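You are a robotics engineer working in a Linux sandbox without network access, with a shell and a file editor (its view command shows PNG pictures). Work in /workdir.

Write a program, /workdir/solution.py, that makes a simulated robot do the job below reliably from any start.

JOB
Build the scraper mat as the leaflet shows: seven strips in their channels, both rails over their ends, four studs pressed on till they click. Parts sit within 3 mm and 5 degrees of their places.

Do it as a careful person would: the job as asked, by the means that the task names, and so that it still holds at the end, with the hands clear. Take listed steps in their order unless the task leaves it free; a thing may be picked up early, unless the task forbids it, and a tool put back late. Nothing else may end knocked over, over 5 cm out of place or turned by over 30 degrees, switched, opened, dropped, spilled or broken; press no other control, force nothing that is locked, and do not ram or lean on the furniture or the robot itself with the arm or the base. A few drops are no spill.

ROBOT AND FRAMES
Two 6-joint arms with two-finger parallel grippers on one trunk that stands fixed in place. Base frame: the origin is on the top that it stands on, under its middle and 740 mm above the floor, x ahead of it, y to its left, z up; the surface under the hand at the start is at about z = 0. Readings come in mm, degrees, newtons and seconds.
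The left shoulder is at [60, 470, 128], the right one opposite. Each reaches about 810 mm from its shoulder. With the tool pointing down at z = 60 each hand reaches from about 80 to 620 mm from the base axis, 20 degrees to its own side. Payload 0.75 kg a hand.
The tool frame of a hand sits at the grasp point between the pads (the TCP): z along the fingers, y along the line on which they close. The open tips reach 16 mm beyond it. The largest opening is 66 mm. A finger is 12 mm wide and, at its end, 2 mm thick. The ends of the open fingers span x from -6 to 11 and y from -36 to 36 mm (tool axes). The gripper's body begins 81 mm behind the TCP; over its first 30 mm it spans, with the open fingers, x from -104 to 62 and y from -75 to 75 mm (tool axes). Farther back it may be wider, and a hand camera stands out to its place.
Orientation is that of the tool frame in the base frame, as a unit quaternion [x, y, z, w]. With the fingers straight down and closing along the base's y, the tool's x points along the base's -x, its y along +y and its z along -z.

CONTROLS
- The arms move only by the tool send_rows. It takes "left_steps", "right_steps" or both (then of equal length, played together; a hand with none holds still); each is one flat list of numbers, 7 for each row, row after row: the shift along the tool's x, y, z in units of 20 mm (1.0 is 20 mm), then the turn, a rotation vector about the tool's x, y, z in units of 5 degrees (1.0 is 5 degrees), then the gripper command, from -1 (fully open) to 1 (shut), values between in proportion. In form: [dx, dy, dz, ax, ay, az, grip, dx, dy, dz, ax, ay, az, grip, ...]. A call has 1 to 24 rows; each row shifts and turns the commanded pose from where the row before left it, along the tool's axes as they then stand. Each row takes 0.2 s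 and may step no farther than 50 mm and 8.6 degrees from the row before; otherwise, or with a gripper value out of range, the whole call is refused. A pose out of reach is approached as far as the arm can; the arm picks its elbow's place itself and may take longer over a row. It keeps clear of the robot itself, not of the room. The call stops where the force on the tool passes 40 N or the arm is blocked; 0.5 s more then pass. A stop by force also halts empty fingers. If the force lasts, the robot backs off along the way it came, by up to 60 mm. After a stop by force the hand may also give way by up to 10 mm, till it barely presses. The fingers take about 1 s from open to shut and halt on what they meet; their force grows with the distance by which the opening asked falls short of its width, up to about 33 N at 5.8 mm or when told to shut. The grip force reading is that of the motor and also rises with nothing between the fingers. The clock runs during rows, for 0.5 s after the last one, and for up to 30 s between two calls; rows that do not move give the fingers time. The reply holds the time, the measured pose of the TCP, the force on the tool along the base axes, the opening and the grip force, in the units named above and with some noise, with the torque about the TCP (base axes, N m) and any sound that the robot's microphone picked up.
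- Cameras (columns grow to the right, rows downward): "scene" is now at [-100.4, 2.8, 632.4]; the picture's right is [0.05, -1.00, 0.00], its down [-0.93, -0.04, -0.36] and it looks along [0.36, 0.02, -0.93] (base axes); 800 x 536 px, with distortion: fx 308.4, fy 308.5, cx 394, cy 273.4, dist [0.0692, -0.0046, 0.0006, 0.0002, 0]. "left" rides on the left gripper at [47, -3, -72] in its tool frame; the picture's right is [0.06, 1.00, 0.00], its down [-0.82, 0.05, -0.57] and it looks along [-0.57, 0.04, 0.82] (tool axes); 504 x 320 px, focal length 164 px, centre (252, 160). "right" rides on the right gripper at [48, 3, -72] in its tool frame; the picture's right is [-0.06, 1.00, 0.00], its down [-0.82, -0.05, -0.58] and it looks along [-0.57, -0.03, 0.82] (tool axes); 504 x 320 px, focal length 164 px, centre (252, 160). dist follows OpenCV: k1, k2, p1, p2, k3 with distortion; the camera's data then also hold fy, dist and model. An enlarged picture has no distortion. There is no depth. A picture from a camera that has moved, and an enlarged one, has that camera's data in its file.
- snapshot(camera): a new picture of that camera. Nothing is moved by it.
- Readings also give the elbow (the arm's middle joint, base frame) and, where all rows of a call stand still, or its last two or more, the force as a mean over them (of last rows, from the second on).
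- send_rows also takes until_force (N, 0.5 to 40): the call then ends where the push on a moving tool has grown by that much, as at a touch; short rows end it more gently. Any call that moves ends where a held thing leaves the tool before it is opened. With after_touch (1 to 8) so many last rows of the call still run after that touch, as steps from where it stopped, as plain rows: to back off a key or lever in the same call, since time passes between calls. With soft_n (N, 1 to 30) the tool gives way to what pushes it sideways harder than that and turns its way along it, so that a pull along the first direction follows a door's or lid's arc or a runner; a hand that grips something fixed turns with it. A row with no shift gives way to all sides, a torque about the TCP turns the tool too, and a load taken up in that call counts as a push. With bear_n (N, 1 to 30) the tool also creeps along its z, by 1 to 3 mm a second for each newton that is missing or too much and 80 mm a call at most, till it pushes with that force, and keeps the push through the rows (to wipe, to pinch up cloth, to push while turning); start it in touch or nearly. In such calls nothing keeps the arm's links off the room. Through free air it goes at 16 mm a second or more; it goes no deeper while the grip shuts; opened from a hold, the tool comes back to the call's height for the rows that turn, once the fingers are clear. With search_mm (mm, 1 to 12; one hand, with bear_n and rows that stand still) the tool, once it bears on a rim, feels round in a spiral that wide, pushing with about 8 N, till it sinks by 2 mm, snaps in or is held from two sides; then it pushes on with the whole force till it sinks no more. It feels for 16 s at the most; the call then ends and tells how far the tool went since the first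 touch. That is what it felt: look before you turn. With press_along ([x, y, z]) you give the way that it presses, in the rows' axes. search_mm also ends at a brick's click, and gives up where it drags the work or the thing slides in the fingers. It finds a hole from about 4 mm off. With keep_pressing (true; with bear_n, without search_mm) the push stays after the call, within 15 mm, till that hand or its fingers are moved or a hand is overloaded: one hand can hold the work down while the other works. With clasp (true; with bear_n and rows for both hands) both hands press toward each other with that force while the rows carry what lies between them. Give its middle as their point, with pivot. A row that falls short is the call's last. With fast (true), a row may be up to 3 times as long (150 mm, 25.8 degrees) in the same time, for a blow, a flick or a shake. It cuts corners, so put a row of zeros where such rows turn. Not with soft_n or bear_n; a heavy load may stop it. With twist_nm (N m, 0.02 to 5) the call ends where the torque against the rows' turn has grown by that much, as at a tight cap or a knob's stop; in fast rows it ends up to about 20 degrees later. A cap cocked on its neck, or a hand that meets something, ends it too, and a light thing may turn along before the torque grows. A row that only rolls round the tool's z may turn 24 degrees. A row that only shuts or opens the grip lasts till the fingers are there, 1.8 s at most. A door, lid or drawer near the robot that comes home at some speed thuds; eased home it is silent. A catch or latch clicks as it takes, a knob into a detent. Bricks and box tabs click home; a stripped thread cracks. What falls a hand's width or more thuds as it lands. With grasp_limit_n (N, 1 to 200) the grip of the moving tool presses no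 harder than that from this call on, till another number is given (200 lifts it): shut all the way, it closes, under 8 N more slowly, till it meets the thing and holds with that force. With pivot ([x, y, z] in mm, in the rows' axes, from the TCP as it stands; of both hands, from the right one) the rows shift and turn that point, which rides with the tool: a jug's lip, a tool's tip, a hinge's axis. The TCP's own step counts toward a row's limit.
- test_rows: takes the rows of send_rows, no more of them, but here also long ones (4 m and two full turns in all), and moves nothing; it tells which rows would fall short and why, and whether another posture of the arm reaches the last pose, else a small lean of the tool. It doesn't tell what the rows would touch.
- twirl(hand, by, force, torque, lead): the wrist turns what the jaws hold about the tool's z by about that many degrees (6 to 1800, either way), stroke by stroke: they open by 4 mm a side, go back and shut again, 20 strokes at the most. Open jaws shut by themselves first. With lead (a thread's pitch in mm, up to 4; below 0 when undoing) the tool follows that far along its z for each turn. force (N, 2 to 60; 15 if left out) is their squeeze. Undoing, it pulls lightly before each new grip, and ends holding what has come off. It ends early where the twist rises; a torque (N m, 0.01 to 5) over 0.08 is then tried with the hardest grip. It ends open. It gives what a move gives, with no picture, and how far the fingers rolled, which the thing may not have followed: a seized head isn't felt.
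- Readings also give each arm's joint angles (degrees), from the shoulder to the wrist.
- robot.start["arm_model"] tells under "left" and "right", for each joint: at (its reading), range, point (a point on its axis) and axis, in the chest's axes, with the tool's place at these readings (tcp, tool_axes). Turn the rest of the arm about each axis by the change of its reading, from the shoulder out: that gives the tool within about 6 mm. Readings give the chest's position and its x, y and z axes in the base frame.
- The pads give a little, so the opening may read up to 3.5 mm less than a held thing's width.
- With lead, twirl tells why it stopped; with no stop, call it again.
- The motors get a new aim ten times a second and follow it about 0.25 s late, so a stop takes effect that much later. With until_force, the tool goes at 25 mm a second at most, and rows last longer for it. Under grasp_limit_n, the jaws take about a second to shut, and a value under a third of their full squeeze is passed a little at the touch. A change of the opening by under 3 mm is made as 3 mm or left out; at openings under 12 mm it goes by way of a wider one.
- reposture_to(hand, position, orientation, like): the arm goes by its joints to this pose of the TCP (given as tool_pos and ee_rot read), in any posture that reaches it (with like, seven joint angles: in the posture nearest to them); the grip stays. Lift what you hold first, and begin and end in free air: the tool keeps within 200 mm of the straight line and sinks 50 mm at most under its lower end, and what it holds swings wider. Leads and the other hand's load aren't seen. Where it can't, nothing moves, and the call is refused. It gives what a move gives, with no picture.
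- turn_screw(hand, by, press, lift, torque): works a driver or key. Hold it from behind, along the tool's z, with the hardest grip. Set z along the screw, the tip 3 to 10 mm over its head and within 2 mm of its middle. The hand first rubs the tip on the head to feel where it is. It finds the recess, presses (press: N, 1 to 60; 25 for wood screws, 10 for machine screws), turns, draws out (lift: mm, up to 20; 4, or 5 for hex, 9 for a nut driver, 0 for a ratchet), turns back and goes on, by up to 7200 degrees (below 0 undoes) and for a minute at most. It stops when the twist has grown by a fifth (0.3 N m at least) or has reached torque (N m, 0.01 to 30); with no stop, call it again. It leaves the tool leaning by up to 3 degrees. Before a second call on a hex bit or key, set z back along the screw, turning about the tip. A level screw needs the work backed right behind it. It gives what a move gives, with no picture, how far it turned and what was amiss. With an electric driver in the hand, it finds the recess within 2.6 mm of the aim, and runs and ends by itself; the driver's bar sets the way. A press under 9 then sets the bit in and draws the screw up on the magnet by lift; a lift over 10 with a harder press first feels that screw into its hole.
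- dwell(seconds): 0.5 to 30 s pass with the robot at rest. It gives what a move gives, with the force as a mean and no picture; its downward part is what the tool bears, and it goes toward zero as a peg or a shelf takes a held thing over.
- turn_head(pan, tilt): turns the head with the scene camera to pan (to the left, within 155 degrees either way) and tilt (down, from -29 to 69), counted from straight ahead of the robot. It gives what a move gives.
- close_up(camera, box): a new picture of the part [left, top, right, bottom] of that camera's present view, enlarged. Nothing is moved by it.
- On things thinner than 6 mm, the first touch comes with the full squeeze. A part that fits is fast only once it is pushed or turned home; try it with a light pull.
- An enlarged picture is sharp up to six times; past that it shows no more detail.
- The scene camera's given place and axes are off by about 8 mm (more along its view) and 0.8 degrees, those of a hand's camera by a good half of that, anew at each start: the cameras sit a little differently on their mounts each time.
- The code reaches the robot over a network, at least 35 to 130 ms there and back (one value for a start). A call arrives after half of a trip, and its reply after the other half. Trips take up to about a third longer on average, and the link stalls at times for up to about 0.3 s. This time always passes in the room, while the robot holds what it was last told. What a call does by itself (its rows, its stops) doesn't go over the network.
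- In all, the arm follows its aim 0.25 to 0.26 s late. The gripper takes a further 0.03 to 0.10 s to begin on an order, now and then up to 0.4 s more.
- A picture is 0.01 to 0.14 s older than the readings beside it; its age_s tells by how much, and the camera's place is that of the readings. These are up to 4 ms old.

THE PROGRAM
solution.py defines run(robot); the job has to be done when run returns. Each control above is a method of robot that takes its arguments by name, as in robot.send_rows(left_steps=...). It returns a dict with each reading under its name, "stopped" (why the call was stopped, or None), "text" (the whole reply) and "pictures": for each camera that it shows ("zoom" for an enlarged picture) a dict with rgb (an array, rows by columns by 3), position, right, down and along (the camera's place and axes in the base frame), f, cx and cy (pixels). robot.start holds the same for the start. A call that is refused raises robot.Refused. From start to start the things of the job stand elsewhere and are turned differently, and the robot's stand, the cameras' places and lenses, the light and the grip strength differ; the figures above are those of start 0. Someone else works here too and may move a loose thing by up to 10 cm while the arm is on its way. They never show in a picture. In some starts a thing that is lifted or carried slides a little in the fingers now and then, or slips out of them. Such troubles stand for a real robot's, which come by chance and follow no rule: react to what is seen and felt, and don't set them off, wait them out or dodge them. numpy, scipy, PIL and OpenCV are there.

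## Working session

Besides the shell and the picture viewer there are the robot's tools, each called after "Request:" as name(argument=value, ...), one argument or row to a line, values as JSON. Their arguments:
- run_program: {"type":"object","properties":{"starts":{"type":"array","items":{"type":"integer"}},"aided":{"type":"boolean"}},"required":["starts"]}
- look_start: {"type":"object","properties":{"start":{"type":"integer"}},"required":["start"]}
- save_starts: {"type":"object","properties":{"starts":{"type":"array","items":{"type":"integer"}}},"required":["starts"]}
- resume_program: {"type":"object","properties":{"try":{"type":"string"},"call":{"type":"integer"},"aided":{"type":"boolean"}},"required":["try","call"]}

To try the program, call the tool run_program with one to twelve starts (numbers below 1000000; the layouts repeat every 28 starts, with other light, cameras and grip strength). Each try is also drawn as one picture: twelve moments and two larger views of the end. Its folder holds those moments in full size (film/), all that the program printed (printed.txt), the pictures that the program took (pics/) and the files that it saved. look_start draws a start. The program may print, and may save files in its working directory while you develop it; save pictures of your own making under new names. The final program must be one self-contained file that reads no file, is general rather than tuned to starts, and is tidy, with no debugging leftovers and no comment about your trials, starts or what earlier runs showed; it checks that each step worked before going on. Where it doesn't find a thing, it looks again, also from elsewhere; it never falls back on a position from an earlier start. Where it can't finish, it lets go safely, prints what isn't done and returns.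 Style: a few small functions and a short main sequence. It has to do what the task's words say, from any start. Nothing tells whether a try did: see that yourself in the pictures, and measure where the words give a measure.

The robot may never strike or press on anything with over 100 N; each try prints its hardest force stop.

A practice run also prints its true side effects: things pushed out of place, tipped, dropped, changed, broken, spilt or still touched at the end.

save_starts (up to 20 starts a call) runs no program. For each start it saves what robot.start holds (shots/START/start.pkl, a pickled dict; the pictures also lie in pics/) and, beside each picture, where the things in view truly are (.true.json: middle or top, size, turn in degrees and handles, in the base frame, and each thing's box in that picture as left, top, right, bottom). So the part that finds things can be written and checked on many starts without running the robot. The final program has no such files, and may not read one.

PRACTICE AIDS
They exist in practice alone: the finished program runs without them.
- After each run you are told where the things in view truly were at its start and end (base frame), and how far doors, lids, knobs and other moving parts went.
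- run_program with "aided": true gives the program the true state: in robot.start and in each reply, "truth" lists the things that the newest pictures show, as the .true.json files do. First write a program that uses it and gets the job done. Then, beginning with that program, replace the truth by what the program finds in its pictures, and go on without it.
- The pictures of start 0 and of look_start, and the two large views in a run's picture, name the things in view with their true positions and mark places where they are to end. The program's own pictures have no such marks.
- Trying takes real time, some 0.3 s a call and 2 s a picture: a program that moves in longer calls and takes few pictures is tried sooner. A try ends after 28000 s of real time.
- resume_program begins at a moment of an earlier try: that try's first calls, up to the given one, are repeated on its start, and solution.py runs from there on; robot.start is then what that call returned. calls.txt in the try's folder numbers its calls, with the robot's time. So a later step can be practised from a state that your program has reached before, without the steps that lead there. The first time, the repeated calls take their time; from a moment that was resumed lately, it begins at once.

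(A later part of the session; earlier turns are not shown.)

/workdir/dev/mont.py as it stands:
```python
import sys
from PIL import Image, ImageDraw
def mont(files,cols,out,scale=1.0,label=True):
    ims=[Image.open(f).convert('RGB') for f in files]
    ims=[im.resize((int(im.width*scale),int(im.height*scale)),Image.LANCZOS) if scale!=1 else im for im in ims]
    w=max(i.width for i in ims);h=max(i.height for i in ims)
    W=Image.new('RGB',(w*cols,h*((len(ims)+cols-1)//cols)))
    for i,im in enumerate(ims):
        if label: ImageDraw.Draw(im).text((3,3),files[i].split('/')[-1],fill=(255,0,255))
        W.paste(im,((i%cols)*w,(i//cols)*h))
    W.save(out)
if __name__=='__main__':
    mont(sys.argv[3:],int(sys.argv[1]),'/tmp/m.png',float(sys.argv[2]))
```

View /tmp/m.png

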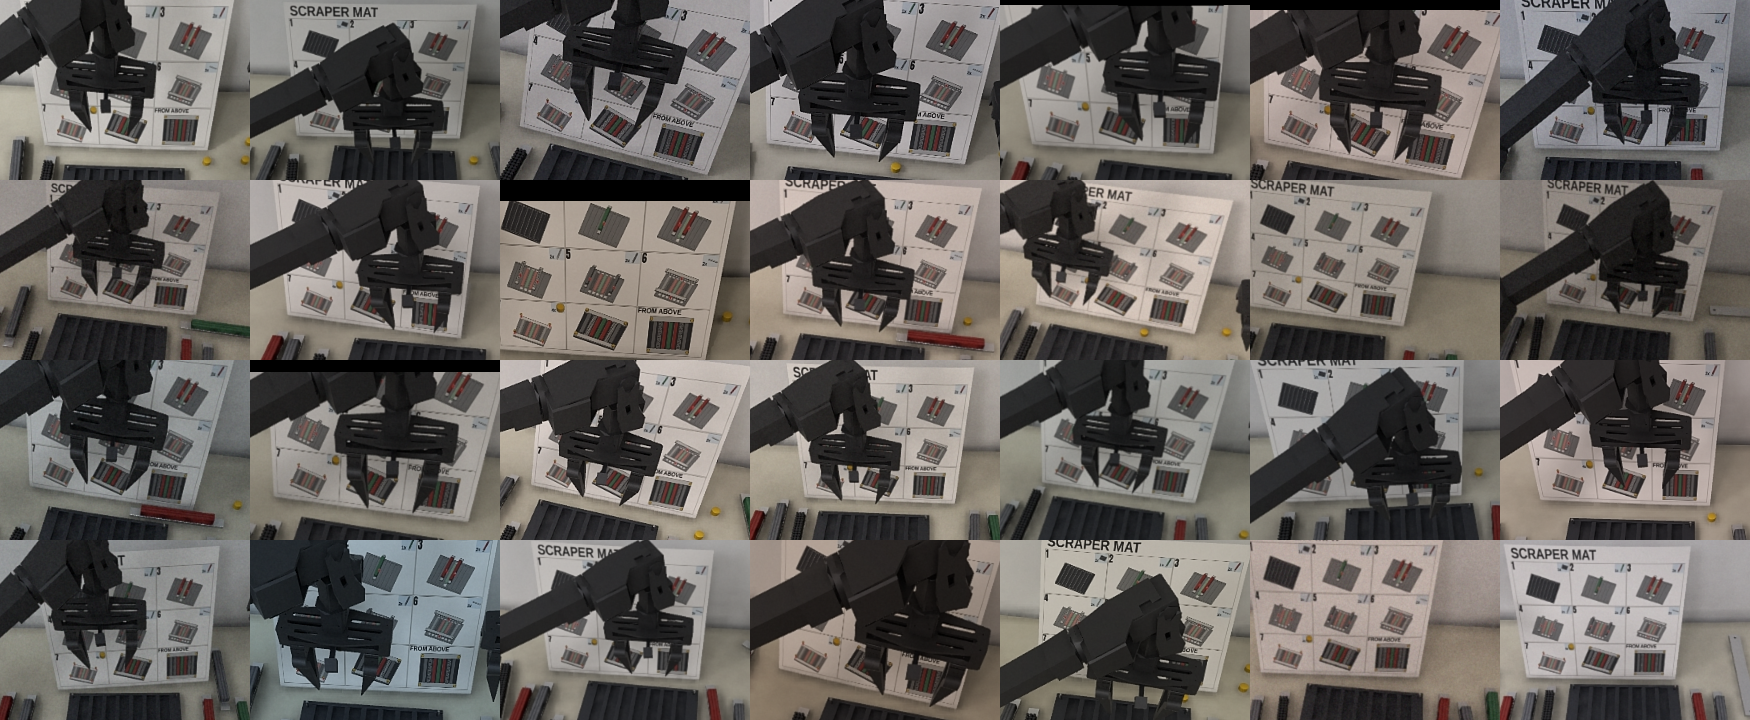

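Request:
run_program(
  starts=[0],
  aided=true,
)

```text
start 0: the program ran to its end; ended at 68 s after 81 calls; force stops 0; side effects: none; picture: runs/005_start0/film.png
truly, at the start (base frame, mm): grey felt strip middle [260.0, -206.0, 11.0], turned -95.0 degrees; black brush strip middle [333.0, 242.0, 11.0], turned -92.0 degrees; red felt strip middle [254.0, 373.0, 11.0], turned -91.0 degrees; green felt strip middle [249.0, -296.0, 11.0], turned -86.0 degrees; red felt strip middle [189.0, -147.0, 11.0], turned 95.0 degrees; black brush strip middle [290.0, 415.0, 11.0], turned -90.0 degrees; grey felt strip middle [393.0, 316.0, 11.0], turned 95.0 degrees; locking rail middle [402.0, 476.0, 4.0], turned 1.0 degrees; locking rail middle [318.0, -382.0, 4.0], turned 179.0 degrees; yellow press stud middle [447.0, -157.0, 6.0], turned -105.0 degrees; yellow press stud middle [511.0, -267.0, 6.0], turned -166.0 degrees; yellow press stud middle [-4.0, -198.0, 6.0], turned 75.0 degrees; yellow press stud middle [453.0, -252.0, 6.0], turned -100.0 degrees; rubber mat bed middle [295.0, 50.0, 14.0], turned -90.0 degrees; leaflet middle [579.0, 50.0, 133.0], turned -90.0 degrees
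truly, at the end (base frame, mm): grey felt strip middle [260.0, -206.0, 11.0], turned -95.0 degrees; black brush strip middle [333.0, 242.0, 11.0], turned -92.0 degrees; red felt strip middle [254.0, 373.0, 11.0], turned -91.0 degrees; green felt strip middle [249.0, -296.0, 11.0], turned -86.0 degrees; red felt strip middle [189.0, -147.0, 11.0], turned 95.0 degrees; black brush strip middle [290.0, 415.0, 11.0], turned -90.0 degrees; grey felt strip middle [393.0, 316.0, 11.0], turned 95.0 degrees; locking rail middle [402.0, 476.0, 4.0], turned 1.0 degrees; locking rail middle [318.0, -382.0, 4.0], turned 179.0 degrees; yellow press stud middle [511.0, -267.0, 6.0], turned -166.0 degrees; yellow press stud middle [-4.0, -198.0, 6.0], turned 75.0 degrees; yellow press stud middle [453.0, -252.0, 6.0], turned -100.0 degrees; rubber mat bed middle [295.0, 50.0, 14.0], turned -90.0 degrees; leaflet middle [579.0, 50.0, 133.0], turned -90.0 degrees
65.7, 53.2, 0.0, 30.1, 0.0, 98.5, 65.5] None []
ax2 -1 51.4 [294.1, 48.4, 101.6] [-1.03  0.46  0.11] [-10.3, -23.2, -5.7] [65.7, 53.2, 0.0, 28.9, 0.0, 99.1, 65.5] None []
ax2 -1 52.2 [294.3, 48.8, 104.7] [-1.03  0.34  0.11] [-11.2, -25.3, -5.6] [65.7, 53.3, 0.0, 28.2, 0.0, 99.5, 65.5] None []
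ax2 -1 53.1 [294.3, 49.0, 106.6] [-0.92  0.34  0.11] [-12.3, -26.7, -5.6] [65.7, 53.5, 0.0, 27.4, 0.0, 100.1, 65.5] None []
ax2 -1 53.9 [294.4, 49.1, 106.2] [-0.92  0.34  0.11] [-7.1, -15.6, -2.8] [65.7, 53.5, 0.0, 27.5, 0.0, 100.0, 65.5] None []
ax2 1 54.8 [294.4, 49.1, 106.1] [-0.92  0.34  0.11] [1.0, 2.4, 3.4] [65.7, 53.5, 0.0, 27.6, 0.0, 100.0, 65.5] None []
ax2 1 55.6 [294.6, 49.2, 104.2] [-0.92  0.34  0.11] [3.7, 10.2, 5.6] [65.7, 53.4, 0.0, 27.9, 0.0, 99.6, 65.5] None []
ax2 1 56.5 [294.6, 49.3, 103.9] [-0.92  0.34  0.11] [3.5, 6.6, 4.4] [65.7, 53.5, 0.0, 28.0, 0.0, 99.5, 65.5] None []
ax2 1 57.3 [294.6, 49.3, 103.7] [-0.92  0.34  0.11] [1.5, 1.6, 3.8] [65.7, 53.5, 0.0, 28.0, 0.0, 99.5, 65.5] None []
ax2 1 58.3 [294.5, 49.7, 101.9] [-0.92  0.34  0.11] [4.7, 10.0, 4.2] [65.7, 53.5, 0.0, 28.4, 0.0, 99.2, 65.5] None []
yaw 1 59.1 [294.5, 49.5, 100.5] [-1.03  0.34 -0.23] [4.5, 9.4, 5.1] [65.7, 53.5, 0.0, 28.7, 0.0, 98.9, 65.9] None []
yaw 1 60.0 [294.5, 49.4, 100.2] [-1.03  0.34 -0.34] [4.6, 9.1, 5.3] [65.7, 53.5, 0.0, 28.7, 0.0, 98.9, 65.9] None []
yaw 1 60.8 [294.5, 49.5, 100.0] [-1.03  0.34 -0.46] [3.6, 9.8, 4.9] [65.7, 53.5, 0.0, 28.7, 0.0, 98.9, 66.2] None []
yaw 1 61.7 [294.2, 48.7, 96.6] [-1.26  0.46 -0.92] [4.3, 8.1, 2.3] [65.7, 53.4, 0.0, 29.4, 0.0, 98.6, 66.5] None []
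yaw 1 62.5 [293.8, 48.6, 94.4] [-1.37  0.57 -1.03] [6.8, 15.7, 5.9] [65.7, 53.4, 0.0, 29.9, 0.1, 98.3, 66.8] None []
yaw -1 63.4 [293.8, 48.6, 94.3] [-1.49  0.57 -1.15] [-4.7, -10.1, -3.5] [65.7, 53.4, 0.0, 29.8, 0.1, 98.3, 66.8] None []
yaw -1 64.2 [293.6, 48.6, 96.7] [-1.37  0.69 -1.15] [-9.9, -20.7, -5.6] [65.7, 53.5, 0.0, 29.3, 0.1, 98.8, 66.8] None []
yaw -1 65.1 [294.1, 49.4, 102.0] [-1.15  0.57 -0.69] [-12.0, -24.6, -5.8] [65.7, 54.0, 0.0, 27.1, 0.1, 100.1, 66.4] None []
yaw -1 65.9 [294.2, 49.8, 100.9] [-1.15  0.57 -0.23] [4.8, 10.5, 4.5] [65.7, 54.0, 0.0, 27.4, 0.1, 99.8, 66.0] None []
yaw -1 66.8 [294.3, 49.8, 100.7] [-1.15  0.57 -0.23] [-5.5, -12.3, -1.5] [65.7, 54.1, 0.0, 27.4, 0.1, 99.8, 65.9] None []
1.00 times; it has an f, cx and cy of its own (320, 504, 3)
1.60 times; it has an f, cx and cy of its own (320, 504, 3)
1.60 times; it has an f, cx and cy of its own (320, 504, 3)
```

```bash
cd /workdir; cut -c1-170 runs/005_start0/printed.txt | grep -v '^left\|^chest\|^head' | head -72; ls runs/005_start0/pics; python3 dev/mont.py 2 1 runs/005_start0/pics/*[1-9]_right.png runs/005_start0/pics/*_zoom.png
```

```text
rep 3.8 [294.4, 46.4, 102.4] [-1.26  0.57  0.11] [-10.4, -24.6, -5.1] [65.6, 52.5, 0.0, 30.1, 0.1, 98.8, 65.4] None []
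zero 4.6 [294.5, 46.8, 102.3] [-1.15  0.57  0.11] [-10.2, -23.8, -3.7] [65.6, 52.6, 0.0, 29.9, 0.1, 98.8, 65.4] None []
zero 5.5 [294.5, 46.9, 102.3] [-1.15  0.46  0.11] [-10.1, -21.5, -3.1] [65.6, 52.6, 0.0, 29.9, 0.1, 98.8, 65.4] None []
zero 6.3 [294.5, 47.2, 102.2] [-1.15  0.46  0.11] [-8.7, -21.7, -2.0] [65.6, 52.7, 0.0, 29.8, 0.0, 98.8, 65.4] None []
clock: 6.3
right_tool_pos: [294.5, 47.2, 102.2]
right_ee_rot: [-0.001, 1.0, -0.01, -0.004]
right_force: [-8.7, -21.7, -2.0]
right_mean force: [-9.46, -21.26, -3.23]
right_torque: [-0.23, 0.19, 0.07]
right_finger_gap: 66.0
right_gripper_force: 0.0
right_joint angles: [65.6, 52.7, 0.0, 29.8, 0.0, 98.8, 65.4]
right_elbow: [173.0, -220.1, 262.9]
right joints allow a turn about the tool's z of: [110.0, -240.0]
{'stopped': None, 'text': 'every row is in reach', 'every row is in reach': '', 'truth': [{'name': 'grey felt strip', 'centre': [260.0, -206.0, 11.0], 'size': [24.0, 230.
ax0 1 7.3 [294.6, 47.7, 102.1] [-1.03  0.46  0.11] [-2.5, -6.2, 0.8] [65.6, 52.7, 0.0, 29.8, 0.0, 98.6, 65.5] None []
ax0 1 8.2 [293.3, 48.1, 101.9] [-1.03  0.46  0.11] [-0.9, -3.0, 1.0] [65.7, 52.7, 0.0, 29.8, 0.0, 98.6, 65.6] None []
ax0 1 9.0 [292.9, 48.5, 99.2] [-1.15  0.46  0.11] [6.0, 11.0, 5.5] [65.8, 52.7, 0.0, 30.4, 0.0, 98.2, 65.7] None []
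ax0 1 9.8 [292.2, 48.2, 96.4] [-1.38  0.57  0.11] [7.0, 14.2, 4.1] [65.9, 52.6, 0.0, 31.0, 0.0, 97.8, 65.7] None []
ax0 1 10.9 [291.6, 47.9, 93.8] [-1.49  0.69  0.11] [8.3, 17.0, 4.7] [65.9, 52.6, 0.0, 31.5, 0.0, 97.5, 65.8] None []
ax0 -1 11.8 [291.5, 47.8, 93.7] [-1.49  0.69  0.11] [3.3, 5.9, 2.0] [65.9, 52.6, 0.0, 31.5, 0.0, 97.5, 65.8] None []
ax0 -1 12.6 [291.5, 47.9, 93.7] [-1.49  0.69  0.11] [-4.9, -10.4, -3.5] [65.9, 52.6, 0.0, 31.5, 0.0, 97.5, 65.8] None []
ax0 -1 13.5 [291.6, 47.9, 95.5] [-1.38  0.57  0.11] [-9.0, -20.9, -6.4] [65.9, 52.7, 0.0, 31.1, 0.0, 97.8, 65.8] None []
ax0 -1 14.3 [292.2, 48.9, 100.0] [-1.03  0.34  0.11] [-10.8, -25.7, -5.1] [65.9, 52.7, 0.0, 30.2, 0.0, 98.3, 65.8] None []
ax0 -1 15.2 [292.4, 48.8, 100.4] [-1.03  0.34  0.11] [-11.7, -25.1, -6.1] [65.9, 52.7, 0.0, 30.1, 0.0, 98.3, 65.7] None []
ax0 -1 16.0 [293.3, 49.0, 101.3] [-0.92  0.34  0.11] [-12.0, -25.8, -6.1] [65.8, 52.8, 0.0, 29.8, 0.0, 98.4, 65.6] None []
ax0 -1 16.9 [293.4, 49.1, 101.3] [-0.92  0.34  0.11] [-10.8, -25.5, -5.5] [65.8, 52.8, 0.0, 29.7, 0.0, 98.4, 65.6] None []
ax0 -1 17.7 [295.3, 49.6, 101.4] [-0.8   0.46  0.23] [-11.3, -26.3, -6.4] [65.6, 53.5, 0.0, 28.4, 0.0, 99.0, 65.4] None []
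ax0 -1 18.6 [296.1, 49.3, 101.0] [-0.8   0.46  0.23] [-1.1, 0.1, 2.5] [65.6, 53.5, 0.0, 28.4, 0.0, 99.0, 65.4] None []
ax0 -1 19.4 [297.3, 49.9, 101.2] [-0.8   0.34  0.23] [-12.5, -25.8, -4.9] [65.5, 54.0, 0.0, 27.4, 0.0, 99.5, 65.3] None []
ax0 1 20.3 [297.4, 49.9, 101.1] [-0.8   0.34  0.23] [2.9, 6.5, 4.7] [65.5, 54.0, 0.0, 27.5, 0.0, 99.4, 65.3] None []
ax0 1 21.1 [297.0, 49.2, 98.4] [-1.03  0.46  0.23] [1.0, 3.1, 2.0] [65.5, 54.0, 0.0, 28.0, 0.0, 99.1, 65.3] None []
ax0 1 22.0 [297.1, 48.9, 97.2] [-1.15  0.46  0.23] [6.1, 13.0, 5.4] [65.5, 53.9, 0.0, 28.3, 0.0, 99.1, 65.2] None []
ax0 1 22.9 [297.0, 48.9, 97.1] [-1.15  0.46  0.11] [0.6, 0.3, 0.9] [65.5, 54.0, 0.0, 28.3, 0.0, 99.1, 65.3] None []
ax0 1 23.7 [296.0, 49.1, 97.2] [-1.15  0.46  0.11] [4.3, 7.6, 2.9] [65.5, 54.0, 0.0, 28.3, 0.0, 99.1, 65.4] None []
ax1 1 24.6 [295.1, 49.5, 97.5] [-1.15  0.46  0.11] [-9.2, -22.5, -5.4] [65.6, 54.0, 0.0, 28.1, 0.0, 99.2, 65.5] None []
ax1 1 25.4 [295.5, 50.1, 100.0] [-1.03  0.46  0.11] [-10.7, -24.3, -5.6] [65.7, 54.0, 0.0, 27.6, 0.0, 99.4, 65.5] None []
ax1 1 26.3 [295.7, 50.7, 102.3] [-0.92  0.34  0.11] [-10.9, -25.6, -5.1] [65.7, 54.5, 0.0, 26.4, 0.0, 100.1, 65.5] None []
ax1 1 27.1 [295.9, 51.6, 101.8] [-0.92  0.34  0.11] [-10.2, -24.2, -4.9] [65.7, 55.0, 0.0, 25.3, 0.0, 100.6, 65.6] None []
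ax1 1 28.0 [295.5, 52.7, 102.0] [-0.8   0.34  0.11] [-10.2, -24.1, -4.2] [65.8, 55.8, 0.0, 23.9, 0.0, 101.3, 65.6] None []
ax1 -1 28.9 [295.4, 53.0, 99.8] [-0.92  0.46  0.11] [3.2, 9.4, 4.5] [65.8, 55.7, 0.0, 24.5, 0.0, 100.9, 65.6] None []
ax1 -1 29.9 [295.2, 51.9, 96.3] [-1.26  0.46  0.11] [6.4, 13.4, 4.2] [65.8, 55.6, 0.0, 25.2, 0.0, 100.6, 65.6] None []
ax1 -1 30.9 [294.4, 50.5, 90.2] [-1.95  0.8   0.11] [7.7, 16.7, 2.7] [65.8, 55.6, 0.0, 26.6, 0.0, 100.0, 65.6] None []
ax1 -1 31.8 [294.0, 49.5, 84.4] [-2.41  1.03  0.11] [11.9, 25.4, 2.7] [65.8, 55.5, 0.0, 27.8, 0.0, 99.3, 65.6] None []
ax1 -1 32.6 [293.4, 48.3, 79.8] [-2.75  1.15  0.11] [13.9, 30.9, 1.9] [65.8, 55.4, 0.0, 28.9, 0.0, 98.8, 65.6] None []
ax1 -1 33.5 [293.0, 47.0, 79.2] [-2.86  1.26  0.11] [13.5, 30.3, 1.9] [65.8, 54.6, 0.0, 30.5, 0.0, 98.0, 65.6] None []
ax1 -1 34.3 [293.0, 46.9, 79.2] [-2.86  1.26  0.11] [13.5, 29.9, 1.8] [65.8, 54.6, 0.0, 30.6, 0.0, 98.0, 65.6] None []
ax1 -1 35.2 [292.8, 46.1, 79.4] [-2.75  1.26  0.11] [13.1, 30.9, 2.3] [65.7, 54.0, 0.0, 31.6, 0.0, 97.5, 65.5] None []
ax1 -1 36.0 [292.8, 45.1, 79.7] [-2.75  1.26  0.11] [13.5, 31.3, 3.0] [65.7, 53.7, 0.0, 32.3, 0.0, 97.2, 65.5] None []
ax1 -1 36.9 [292.2, 44.1, 80.0] [-2.75  1.26  0.11] [13.2, 30.8, 3.7] [65.7, 53.0, 0.0, 33.4, 0.0, 96.7, 65.5] None []
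ax1 1 37.7 [292.4, 44.3, 80.1] [-2.75  1.26  0.11] [-1.1, -1.9, -5.0] [65.7, 53.0, 0.0, 33.4, 0.0, 96.6, 65.5] None []
ax1 1 38.5 [293.0, 45.3, 85.4] [-2.41  1.03  0.11] [-4.6, -11.2, -6.6] [65.7, 53.0, 0.0, 32.4, 0.0, 97.1, 65.5] None []
ax1 1 39.4 [293.1, 45.4, 85.9] [-2.29  1.03  0.11] [-4.4, -11.1, -6.5] [65.7, 53.0, 0.0, 32.3, 0.0, 97.2, 65.5] None []
ax1 1 40.2 [293.8, 47.0, 93.0] [-1.72  0.69  0.11] [-8.1, -18.7, -6.4] [65.7, 53.1, 0.0, 30.8, 0.0, 97.9, 65.5] None []
ax1 1 41.1 [294.0, 47.5, 94.3] [-1.6   0.57  0.11] [-8.1, -18.5, -5.1] [65.7, 53.1, 0.0, 30.5, 0.0, 98.1, 65.5] None []
ax2 1 42.0 [294.2, 47.8, 95.7] [-1.38  0.57  0.11] [-3.6, -8.9, -2.2] [65.7, 53.1, 0.0, 30.2, 0.0, 98.2, 65.5] None []
ax2 1 42.9 [294.2, 47.8, 95.7] [-1.38  0.57  0.11] [1.2, 0.8, 1.3] [65.7, 53.1, 0.0, 30.3, 0.0, 98.2, 65.5] None []
ax2 1 43.7 [294.3, 48.4, 95.5] [-1.15  0.46  0.11] [5.4, 12.4, 5.4] [65.7, 53.1, 0.0, 30.3, 0.0, 98.0, 65.5] None []
ax2 1 44.6 [294.4, 48.8, 95.1] [-1.15  0.34  0.11] [6.8, 12.9, 5.7] [65.7, 53.1, 0.0, 30.4, 0.0, 97.8, 65.5] None []
ax2 1 45.4 [294.6, 49.3, 95.1] [-1.03  0.46  0.11] [5.3, 11.4, 4.9] [65.7, 53.1, 0.0, 30.4, 0.0, 97.6, 65.5] None []
ax2 -1 46.3 [294.5, 48.9, 93.8] [-1.15  0.34  0.11] [5.6, 12.9, 4.7] [65.7, 53.1, 0.0, 30.6, 0.0, 97.6, 65.5] None []
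ax2 -1 47.1 [294.5, 48.9, 93.7] [-1.15  0.46  0.11] [-5.5, -14.6, -3.6] [65.7, 53.1, 0.0, 30.6, 0.0, 97.6, 65.5] None []
ax2 -1 48.0 [294.3, 48.3, 94.3] [-1.38  0.46  0.11] [-10.1, -22.0, -5.8] [65.7, 53.1, 0.0, 30.4, 0.0, 97.9, 65.5] None []
ax2 -1 48.8 [294.0, 48.0, 95.3] [-1.38  0.57  0.11] [-9.2, -20.8, -6.2] [65.7, 53.1, 0.0, 30.2, 0.0, 98.2, 65.5] None []
ax2 -1 49.7 [293.9, 47.9, 95.5] [-1.49  0.57  0.11] [-7.5, -17.9, -5.0] [65.7, 53.1, 0.0, 30.2, 0.0, 98.3, 65.5] None []
ax2 -1 50.5 [293.7, 47.3, 96.0] [-1.6   0.57  0.11] [-8.0, -19.8, -6.1] [65.7, 53.2, 0.0, 30.1, 0.0, 98.5, 65.5] None []
ax2 -1 51.4 [294.1, 48.4, 101.6] [-1.03  0.46  0.11] [-10.3, -23.2, -5.7] [65.7, 53.2, 0.0, 28.9, 0.0, 99.1, 65.5] None []
ax2 -1 52.2 [294.3, 48.8, 104.7] [-1.03  0.34  0.11] [-11.2, -25.3, -5.6] [65.7, 53.3, 0.0, 28.2, 0.0, 99.5, 65.5] None []
ax2 -1 53.1 [294.3, 49.0, 106.6] [-0.92  0.34  0.11] [-12.3, -26.7, -5.6] [65.7, 53.5, 0.0, 27.4, 0.0, 100.1, 65.5] None []
ax2 -1 53.9 [294.4, 49.1, 106.2] [-0.92  0.34  0.11] [-7.1, -15.6, -2.8] [65.7, 53.5, 0.0, 27.5, 0.0, 100.0, 65.5] None []
ax2 1 54.8 [294.4, 49.1, 106.1] [-0.92  0.34  0.11] [1.0, 2.4, 3.4] [65.7, 53.5, 0.0, 27.6, 0.0, 100.0, 65.5] None []
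000_left.json
000_left.png
000_right.json
000_right.png
000_scene.json
000_scene.png
089_right.json
089_right.png
090_zoom.json
090_zoom.png
091_zoom.json
091_zoom.png
092_zoom.json
092_zoom.png
093_scene.json
093_scene.png
```

```bash
cd /workdir; python3 dev/mont.py 2 1.4 runs/005_start0/pics/089_right.png runs/005_start0/pics/09[012]_zoom.png; cat runs/005_start0/pics/09[012]_zoom.json
```

```text
{"position": [247.7, 54.2, 172.8], "right": [0.0633, 0.9978, -0.0193], "down": [0.8218, -0.0412, 0.5682], "along": [0.5662, -0.0518, -0.8226], "f": 163.5, "cx": 252.0, "cy": 160.0, "age_s": 0.027}{"position": [247.7, 54.2, 172.8], "right": [0.0633, 0.9978, -0.0193], "down": [0.8218, -0.0412, 0.5682], "along": [0.5662, -0.0518, -0.8226], "f": 261.6, "cx": 252.0, "cy": 256.0, "age_s": 0.043}{"position": [247.7, 54.2, 172.8], "right": [0.0633, 0.9978, -0.0193], "down": [0.8218, -0.0412, 0.5683], "along": [0.5662, -0.0518, -0.8226], "f": 261.6, "cx": 252.0, "cy": 256.0, "age_s": 0.026}
```

View /tmp/m.png

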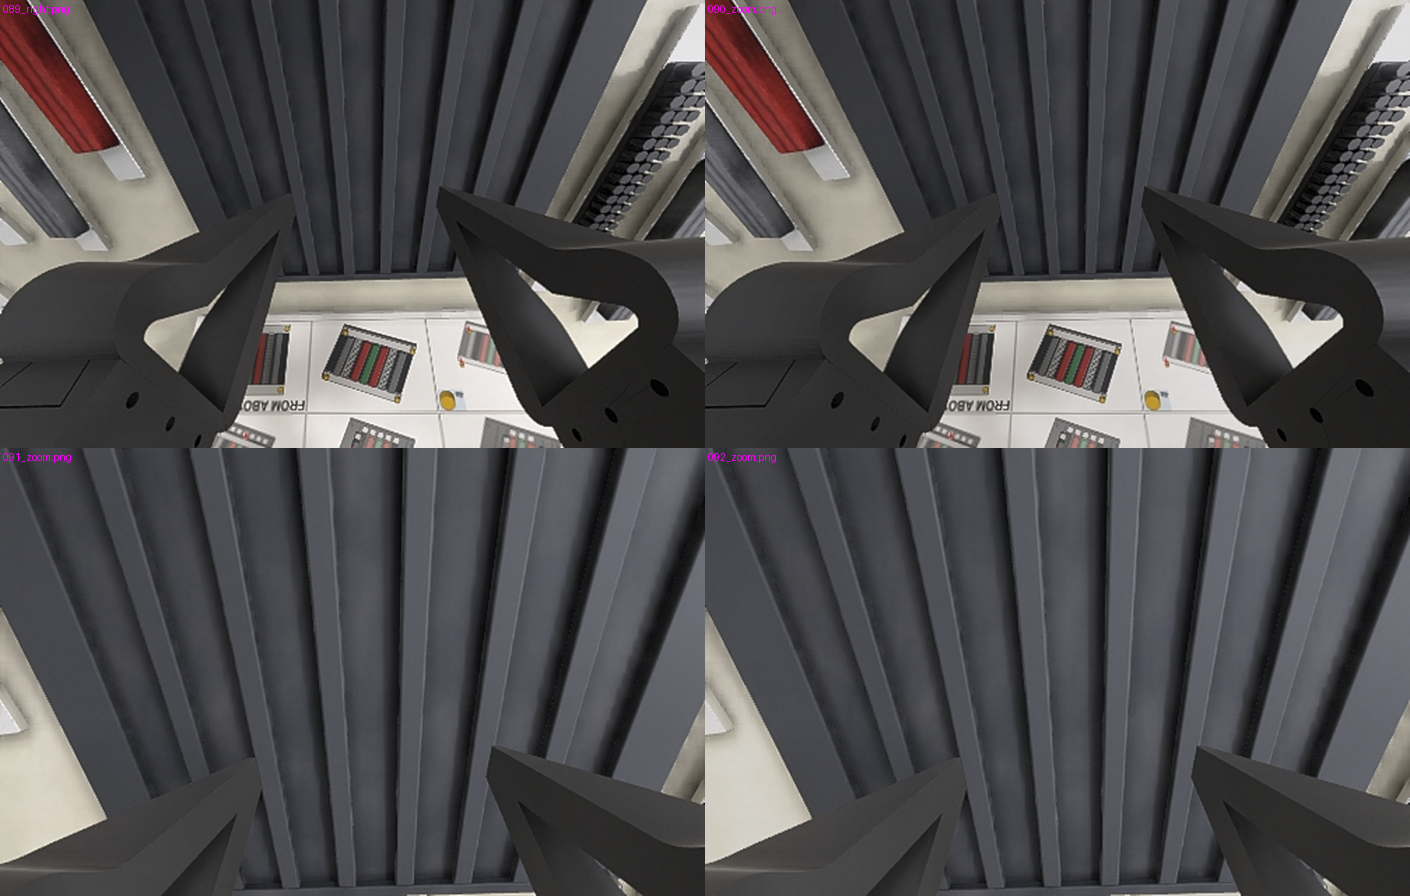

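View /workdir/runs/005_start0/film.png

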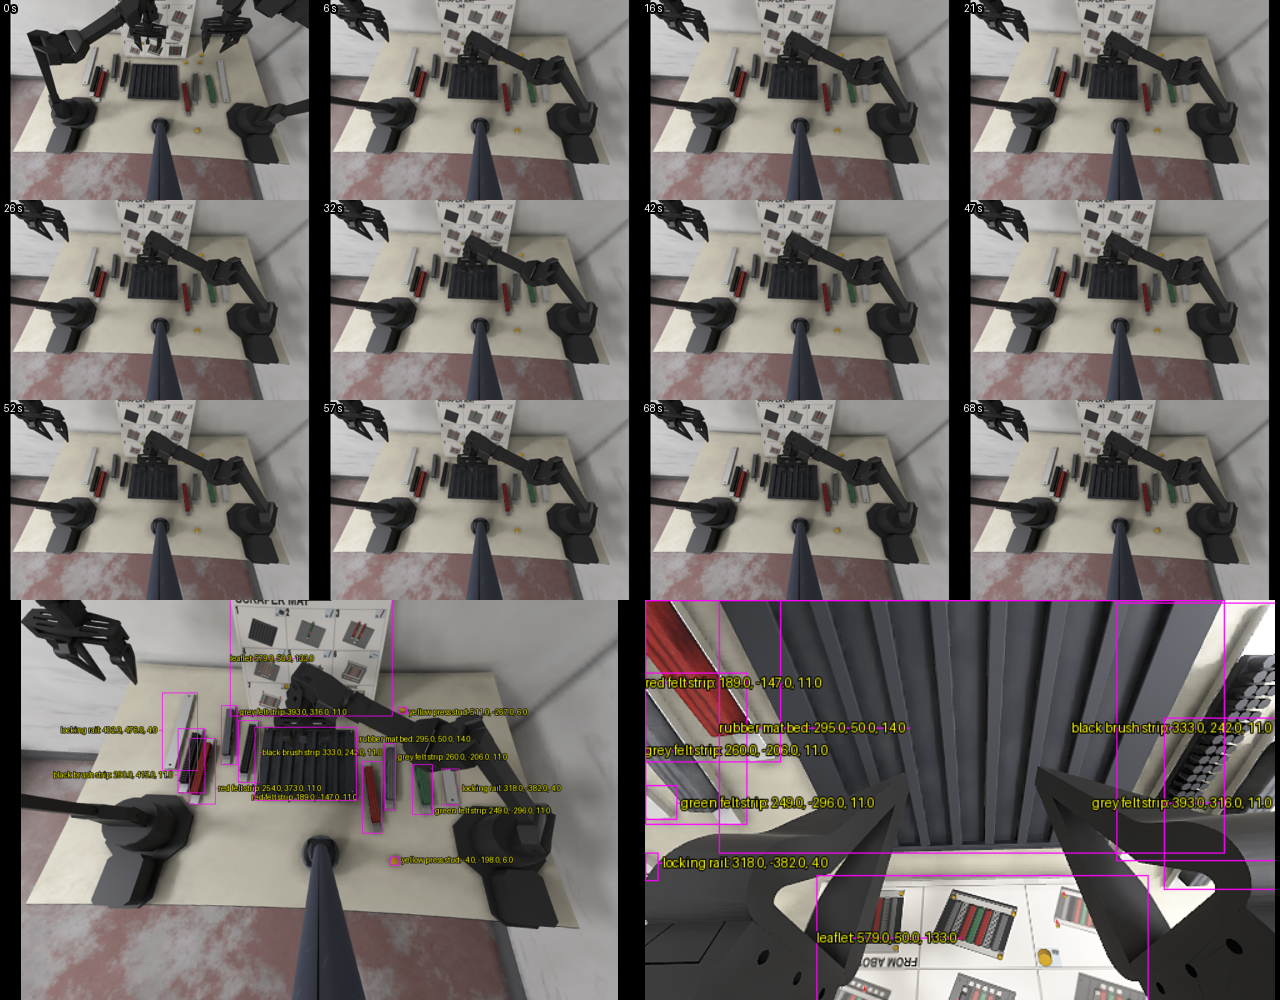

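```bash
cd /workdir; cat > dev/kin.py <<'E'
import numpy as np, pickle, time
from scipy.spatial.transform import Rotation as Rot
J=[0,1,3,4,5,6]
def pose(p=(0,0,0),R=np.eye(3)):
    T=np.eye(4);T[:3,:3]=R;T[:3,3]=p;return T
def rotv(v): return Rot.from_rotvec(v,degrees=True).as_matrix()
DOWN=np.diag([-1.,1,-1])
class Arm:
    def __init__(s,robot,hand,start=None):
        st=start or robot.start
        s.robot,s.hand=robot,hand
        m=st['arm_model'][hand]
        s.at=np.array(m['at'])[J]; s.pt=np.array(m['point'])[J]+[0,0,128]; ax=np.array(m['axis'])[J]; s.ax=ax/np.linalg.norm(ax,axis=1)[:,None]
        s.T0=pose(np.array(m['tcp'])+[0,0,128],Rot.from_matrix(np.array(m['tool_axes']).T).as_matrix())
        s.r=st; s.cmd=s.read(); s.grip=-1
    def read(s): return pose(s.r[s.hand+'_tool_pos'],Rot.from_quat(s.r[s.hand+'_ee_rot']).as_matrix())
    def q(s): return np.array(s.r[s.hand+'_joint angles'])[J]
    def fk(s,q,jac=False):
        T=np.eye(4);A=[];P=[]
        for i in range(6):
            A.append(T[:3,:3]@s.ax[i]);P.append(T[:3,:3]@s.pt[i]+T[:3,3])
            R=rotv(s.ax[i]*(q[i]-s.at[i])); T=T@pose(s.pt[i]-R@s.pt[i],R)
        T=T@s.T0
        if not jac: return T
        A=np.array(A);return T,np.vstack([np.cross(A,T[:3,3]-np.array(P)).T*np.pi/180,A.T])
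    def ik(s,T,q=None):
        q=s.q() if q is None else np.array(q,float)
        for _ in range(60):
            F,Jm=s.fk(q,True)
            e=np.r_[T[:3,3]-F[:3,3],Rot.from_matrix(T[:3,:3]@F[:3,:3].T).as_rotvec(degrees=True)]
            if abs(e).max()<1e-3:break
            d=np.linalg.solve(Jm,e); q=q+d*min(1,15/abs(d).max())
        return q
    def rep(s,T):
        s.r=s.robot.reposture_to(hand=s.hand,position=[float(v) for v in T[:3,3]],orientation=[float(v) for v in Rot.from_matrix(T[:3,:3]).as_quat()]); s.cmd=T.copy(); return s.r
    def send(s,Ts,**k):
        rows=[]
        for T in Ts:
            D=np.linalg.inv(s.cmd)@T; rows+=list(D[:3,3]/20)+list(Rot.from_matrix(D[:3,:3]).as_rotvec(degrees=True)/5)+[s.grip]; s.cmd=T.copy()
        s.r=s.robot.send_rows(**{s.hand+'_steps':[float(v) for v in rows]},**k); return s.r
    def go(s,T,step=30,rs=7,**k):
        v=Rot.from_matrix(T[:3,:3]@s.cmd[:3,:3].T).as_rotvec(degrees=True);d=T[:3,3]-s.cmd[:3,3]
        n=max(1,int(np.ceil(max(np.linalg.norm(d)/step,np.linalg.norm(v)/rs))))
        Ts=[pose(s.cmd[:3,3]+d*i/n,rotv(v*i/n)@s.cmd[:3,:3]) for i in range(1,n+1)]
        for i in range(0,n,24): s.send(Ts[i:i+24],**k)
        return s.r
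E
cat > dev/e1.py <<'E'
def run(robot):
    L,R=Arm(robot,'left'),Arm(robot,'right')
    L.rep(pose([350,470,250],DOWN))
    R.rep(pose([300,-100,130],DOWN))
    q0=R.ik(R.cmd); log=[]
    def rec(tag):
        log.append((tag,R.r['clock'],R.ik(R.cmd),R.q(),R.ik(R.read()),R.read(),R.r['right_force'],R.r['right_torque']))
    rec('rep')
    t=time.time()
    amp=np.array([1,2.5,2.0,1,1,1.5])
    for k in list(np.arange(1,16))+list(np.arange(14,-16,-1))+list(np.arange(-14,16)):
        R.send([R.fk(q0+amp*k/15)]); rec('tri')
    print('per call',(time.time()-t)/75)
    for i in range(6):
        R.r=robot.dwell(seconds=3); rec('dwell')
    # absolute re-sync through reposture_to
    for k in (0,0.2,0.4,0.6,0.8,1.0):
        R.rep(R.fk(q0-amp*k)); rec('rep')
    # decaying dither
    rng=np.random.default_rng(0)
    for trial in range(10):
        q1=q0+rng.uniform(-1,1,6)*1.5
        Ts=[]
        for i in range(11):
            Ts+=[R.fk(q1+np.array([0.6,1.8,1.2,0.6,0.6,0.9])*(1-0.075*i)*(-1)**i)]*2
        Ts+=[R.fk(q1)]
        try:
            R.go(R.fk(q1)); R.send(Ts); rec('dith')
        except robot.Refused as e: print(e); break
    pickle.dump(log,open('log.pkl','wb'))
E
cat dev/kin.py dev/e1.py > solution.py
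```

```text
(no output)
```

Request:
run_program(
  starts=[0],
  aided=true,
)

```text
start 0: the program ran to its end; ended at 156 s after 109 calls; force stops 0; side effects: none; picture: runs/006_start0/film.png
truly, at the start (base frame, mm): grey felt strip middle [260.0, -206.0, 11.0], turned -95.0 degrees; black brush strip middle [333.0, 242.0, 11.0], turned -92.0 degrees; red felt strip middle [254.0, 373.0, 11.0], turned -91.0 degrees; green felt strip middle [249.0, -296.0, 11.0], turned -86.0 degrees; red felt strip middle [189.0, -147.0, 11.0], turned 95.0 degrees; black brush strip middle [290.0, 415.0, 11.0], turned -90.0 degrees; grey felt strip middle [393.0, 316.0, 11.0], turned 95.0 degrees; locking rail middle [402.0, 476.0, 4.0], turned 1.0 degrees; locking rail middle [318.0, -382.0, 4.0], turned 179.0 degrees; yellow press stud middle [447.0, -157.0, 6.0], turned -105.0 degrees; yellow press stud middle [511.0, -267.0, 6.0], turned -166.0 degrees; yellow press stud middle [-4.0, -198.0, 6.0], turned 75.0 degrees; yellow press stud middle [453.0, -252.0, 6.0], turned -100.0 degrees; rubber mat bed middle [295.0, 50.0, 14.0], turned -90.0 degrees; leaflet middle [579.0, 50.0, 133.0], turned -90.0 degrees
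truly, at the end (base frame, mm): grey felt strip middle [260.0, -206.0, 11.0], turned -95.0 degrees; black brush strip middle [333.0, 242.0, 11.0], turned -92.0 degrees; red felt strip middle [254.0, 373.0, 11.0], turned -91.0 degrees; green felt strip middle [249.0, -296.0, 11.0], turned -86.0 degrees; red felt strip middle [189.0, -147.0, 11.0], turned 95.0 degrees; black brush strip middle [290.0, 415.0, 11.0], turned -90.0 degrees; grey felt strip middle [393.0, 316.0, 11.0], turned 95.0 degrees; locking rail middle [402.0, 476.0, 4.0], turned 1.0 degrees; locking rail middle [318.0, -382.0, 4.0], turned 179.0 degrees; yellow press stud middle [447.0, -157.0, 6.0], turned -105.0 degrees; yellow press stud middle [-4.0, -198.0, 6.0], turned 75.0 degrees; yellow press stud middle [453.0, -252.0, 6.0], turned -100.0 degrees; rubber mat bed middle [295.0, 50.0, 14.0], turned -90.0 degrees; leaflet middle [579.0, 50.0, 133.0], turned -90.0 degrees
per call 0.6091704146067302
```

```bash
cd /workdir; ls runs/*/; python3 -c "import matplotlib"
```

```text
runs/003_start0/:
calls.txt
film
film.png
pics
printed.txt
solution.py

runs/004_start9/:
pics

runs/005_start0/:
calls.txt
film
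film.png
pics
printed.txt
solution.py

runs/006_start0/:
calls.txt
film
film.png
log.pkl
pics
printed.txt
solution.pyTraceback (most recent call last):
  File "<string>", line 1, in <module>
    import matplotlib
ModuleNotFoundError: No module named 'matplotlib'
```

```bash
cd /workdir; cat > dev/plot.py <<'E'
import numpy as np, cv2
COL=[(200,0,0),(0,0,220),(0,150,0),(200,0,200),(0,150,200),(0,0,0),(150,150,0)]
def panel(series,title='',size=(500,330),line=True):
    im=np.full((size[1],size[0],3),255,np.uint8)
    X=np.concatenate([np.asarray(s[0],float) for s in series]);Y=np.concatenate([np.asarray(s[1],float) for s in series])
    x0,x1,y0,y1=np.nanmin(X),np.nanmax(X)+1e-9,np.nanmin(Y),np.nanmax(Y)+1e-9
    P=lambda x,y:(int(45+(x-x0)/(x1-x0)*(size[0]-55)),int(size[1]-20-(y-y0)/(y1-y0)*(size[1]-40)))
    for k in range(5):
        y=y0+(y1-y0)*k/4;x=x0+(x1-x0)*k/4
        cv2.line(im,P(x0,y),P(x1,y),(225,225,225));cv2.putText(im,f'{y:.2f}',(0,P(x0,y)[1]),0,0.35,(0,0,0));cv2.putText(im,f'{x:.1f}',(P(x,y0)[0]-15,size[1]-4),0,0.35,(0,0,0))
    for c,s in zip(COL*5,series):
        pts=[P(x,y) for x,y in zip(s[0],s[1]) if np.isfinite(x+y)]
        if line: cv2.polylines(im,[np.array(pts)],False,c,1,cv2.LINE_AA)
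        for p in pts: cv2.circle(im,p,2,c,-1)
    cv2.putText(im,title,(60,13),0,0.45,(0,0,0));return im
def grid(ps,cols,out='/tmp/m.png'):
    while len(ps)%cols: ps.append(np.full_like(ps[0],255))
    cv2.imwrite(out,np.vstack([np.hstack(ps[i:i+cols]) for i in range(0,len(ps),cols)]))
E
python3 - <<'E'
import sys;sys.path.insert(0,'dev')
from plot import *;import pickle
np.set_printoptions(precision=2,suppress=True,linewidth=200)
log=pickle.load(open('runs/006_start0/log.pkl','rb'))
tri=[l for l in log if l[0]=='tri']
c=np.array([l[2] for l in tri]);q=np.array([l[3] for l in tri]);qi=np.array([l[4] for l in tri])
grid([panel([(c[:,j],q[:,j]),(c[:,j],qi[:,j]),(c[:,j],c[:,j])],f'j{j}') for j in range(6)],3)
for l in log:
    if l[0]!='tri': print(l[0],l[1],l[4]-l[2],l[5][:3,3],l[6])
print(np.std(q-qi,axis=0),np.mean(q-qi,axis=0))
E
```

```text
rep 3.1 [-0.13  0.01 -0.11 -0.03  0.36 -0.23] [ 300.5 -101.2  130.5] [2.2, 2.0, 4.4]
dwell 71.7 [-0.    0.23  0.05 -0.09 -0.25 -0.16] [ 283.9 -105.4   99.4] [-0.2, -2.1, 2.8]
dwell 75.4 [ 0.01  0.26  0.14 -0.05 -0.21 -0.16] [ 283.4 -105.8   98.8] [-1.5, -3.9, 0.7]
dwell 79.0 [ 0.05  0.32  0.15 -0.11 -0.18 -0.1 ] [ 283.2 -105.9   98.3] [-0.9, -3.0, 0.4]
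dwell 82.6 [ 0.09  0.4   0.13 -0.16 -0.15 -0.05] [ 283.1 -105.9   97.8] [-2.4, -2.8, 1.7]
dwell 86.3 [ 0.06  0.43  0.17 -0.07 -0.15 -0.1 ] [ 282.9 -106.    97.4] [-1.6, -3.1, 1.2]
dwell 89.9 [ 0.09  0.53  0.08 -0.13 -0.07 -0.05] [ 282.9 -105.9   97.1] [-1.1, -2.3, 1.1]
rep 90.8 [0.12 2.44 0.92 0.25 0.07 0.06] [ 295.8 -103.3  106.8] [-0.6, 0.4, -6.1]
rep 91.7 [0.12 2.25 0.91 0.22 0.01 0.21] [ 299.4 -101.9  114. ] [1.8, 3.1, -5.1]
rep 92.5 [ 0.19  2.44  0.64  0.11  0.17 -0.  ] [ 303.  -100.2  119.7] [-1.0, 1.5, -6.3]
rep 93.4 [ 0.17  2.5   0.57  0.18  0.23 -0.01] [306.3 -99.1 125.5] [2.1, 4.0, -5.2]
rep 94.2 [ 0.16  2.56  0.62  0.28  0.33 -0.01] [309.  -98.5 130.7] [-0.8, 1.8, -6.7]
rep 95.1 [0.2  2.41 0.76 0.07 0.2  0.21] [312.5 -98.1 137.2] [0.0, 1.4, -6.5]
dith 101.2 [-0.03  1.37  0.86 -0.09 -0.42 -0.06] [ 302.3 -100.7  127.5] [3.7, 5.5, -0.1]
dith 107.3 [ 0.09  1.34  0.48 -0.04 -0.03  0.35] [ 290.3 -101.3  111.6] [-0.6, -2.4, -2.4]
dith 113.4 [ 0.16  1.61  0.39 -0.17  0.03  0.1 ] [ 290.6 -104.6  123.1] [-1.7, -4.4, -5.1]
dith 119.7 [ 0.21  1.25  0.51 -0.1  -0.03  0.24] [ 307.4 -101.8  126.8] [2.2, 2.8, 0.0]
dith 125.8 [ 0.06  1.6   0.67  0.08 -0.3   0.04] [ 286.9 -105.1  109.9] [-3.0, -4.6, -5.2]
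dith 131.9 [-0.09  1.32 -0.2  -0.01  0.51  0.1 ] [297.2 -93.5 129. ] [-1.4, -1.9, -1.4]
dith 138.0 [ 0.15  1.46  0.29 -0.01  0.21  0.41] [ 295.3 -108.5  102.2] [-1.3, -4.2, -3.2]
dith 144.1 [ 0.02  1.71 -0.05 -0.05  0.4  -0.1 ] [296.6 -94.  122.5] [-2.0, -0.9, -2.9]
dith 150.2 [-0.03  1.3   0.21  0.01  0.25 -0.12] [ 304.6 -115.5  107.4] [-4.1, -5.6, -2.4]
dith 156.3 [ 0.3   1.31  0.4  -0.17  0.07  0.41] [300.  -98.3 126.7] [0.2, 0.8, -1.9]
[0.03 0.05 0.06 0.05 0.07 0.07] [ 0.    0.01  0.01  0.01 -0.02  0.01]
```

View /tmp/m.png

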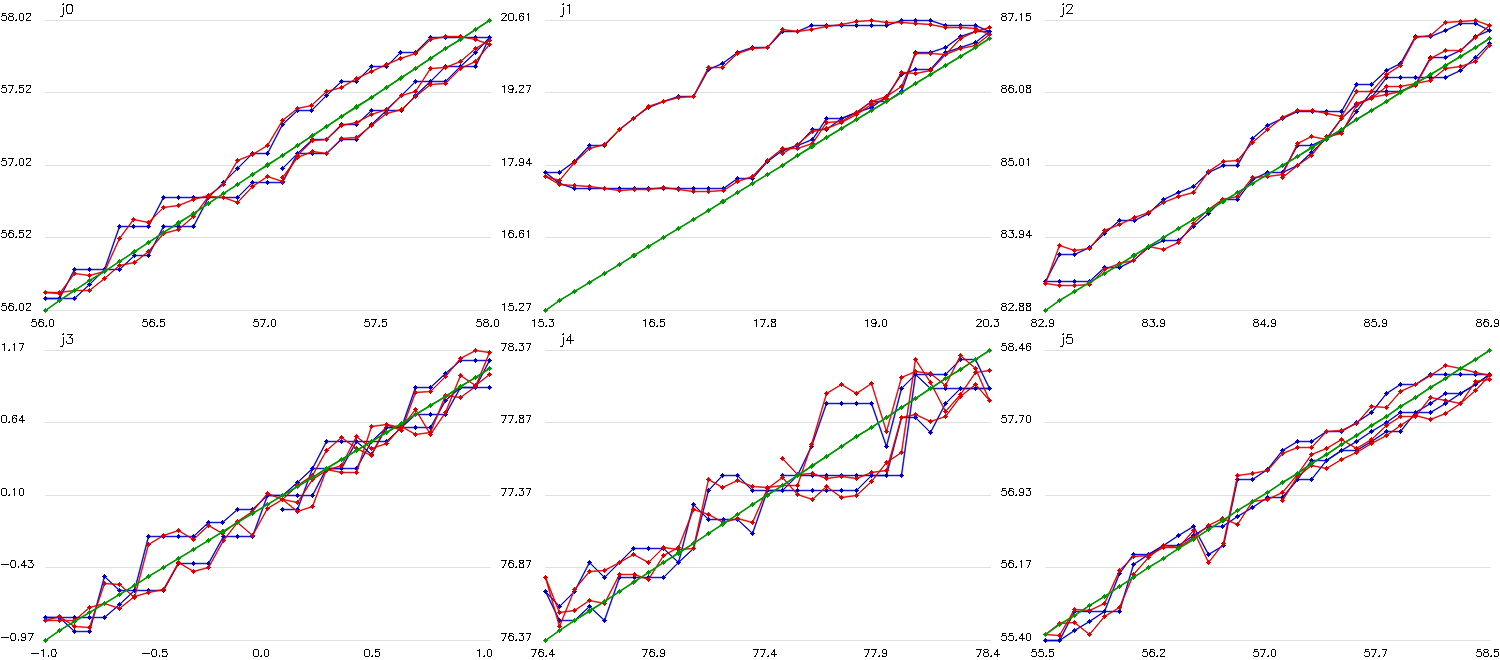

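```bash
cd /workdir
cat > dev/e2.py <<'E'
def zoomat(robot,cam,p,P,mag):
    d=np.array(P)-p['position']; z=d@p['along']
    u,v=p['cx']+p['f']*(d@p['right'])/z, p['cy']+p['f']*(d@p['down'])/z
    H,W=p['rgb'].shape[:2]; w,h=W/mag/2,H/mag/2
    u=np.clip(u,w,W-w);v=np.clip(v,h,H-h)
    return robot.close_up(camera=cam,box=[int(u-w),int(v-h),int(u+w),int(v+h)])
def settle(A,T,n=4):
    A.go(pose(T[:3,3]+[0,0,25],T[:3,:3]))
    for i in range(n):
        C=A.cmd.copy(); C[:3,3]+=(T[:3,3]-A.read()[:3,3])*0.8; A.go(C)
def run(robot):
    L,R=Arm(robot,'left'),Arm(robot,'right')
    L.rep(pose([350,470,250],DOWN)); R.rep(pose([350,-470,250],DOWN))
    p=robot.snapshot(camera='scene')['pictures']['scene']
    zoomat(robot,'scene',p,[295,50,10],4.2)
    for x in (215,375):
        for y in (-30,130): zoomat(robot,'scene',p,[x,y,10],7)
    R.rep(pose([250,-85,150],DOWN))
    def shots(P,Ps,Rm=DOWN):
        settle(R,pose(P,Rm))
        p=robot.snapshot(camera='right')['pictures']['right']
        for Q,m in Ps: zoomat(robot,'right',p,Q,m)
    shots([200,-70,55],[([185,-85,15],4),([405,-85,20],6)])
    shots([390,-85,55],[([405,-85,15],5)])
    shots([180,20,170],[([290,50,10],1.6)])
    R.go(pose([300,-200,120],DOWN))
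    shots([440,-382,50],[([453,-382,8],4)])
    shots([350,-290,55],[([350,-288,8],3),([453,-252,6],6)])
    R.go(pose([300,-250,120],DOWN))
    shots([290,-330,55],[([350,-288,8],3),([260,-290,8],2)],rotv([0,0,60])@DOWN)
E
cat dev/kin.py dev/e2.py > solution.py
```

```text
(no output)
```

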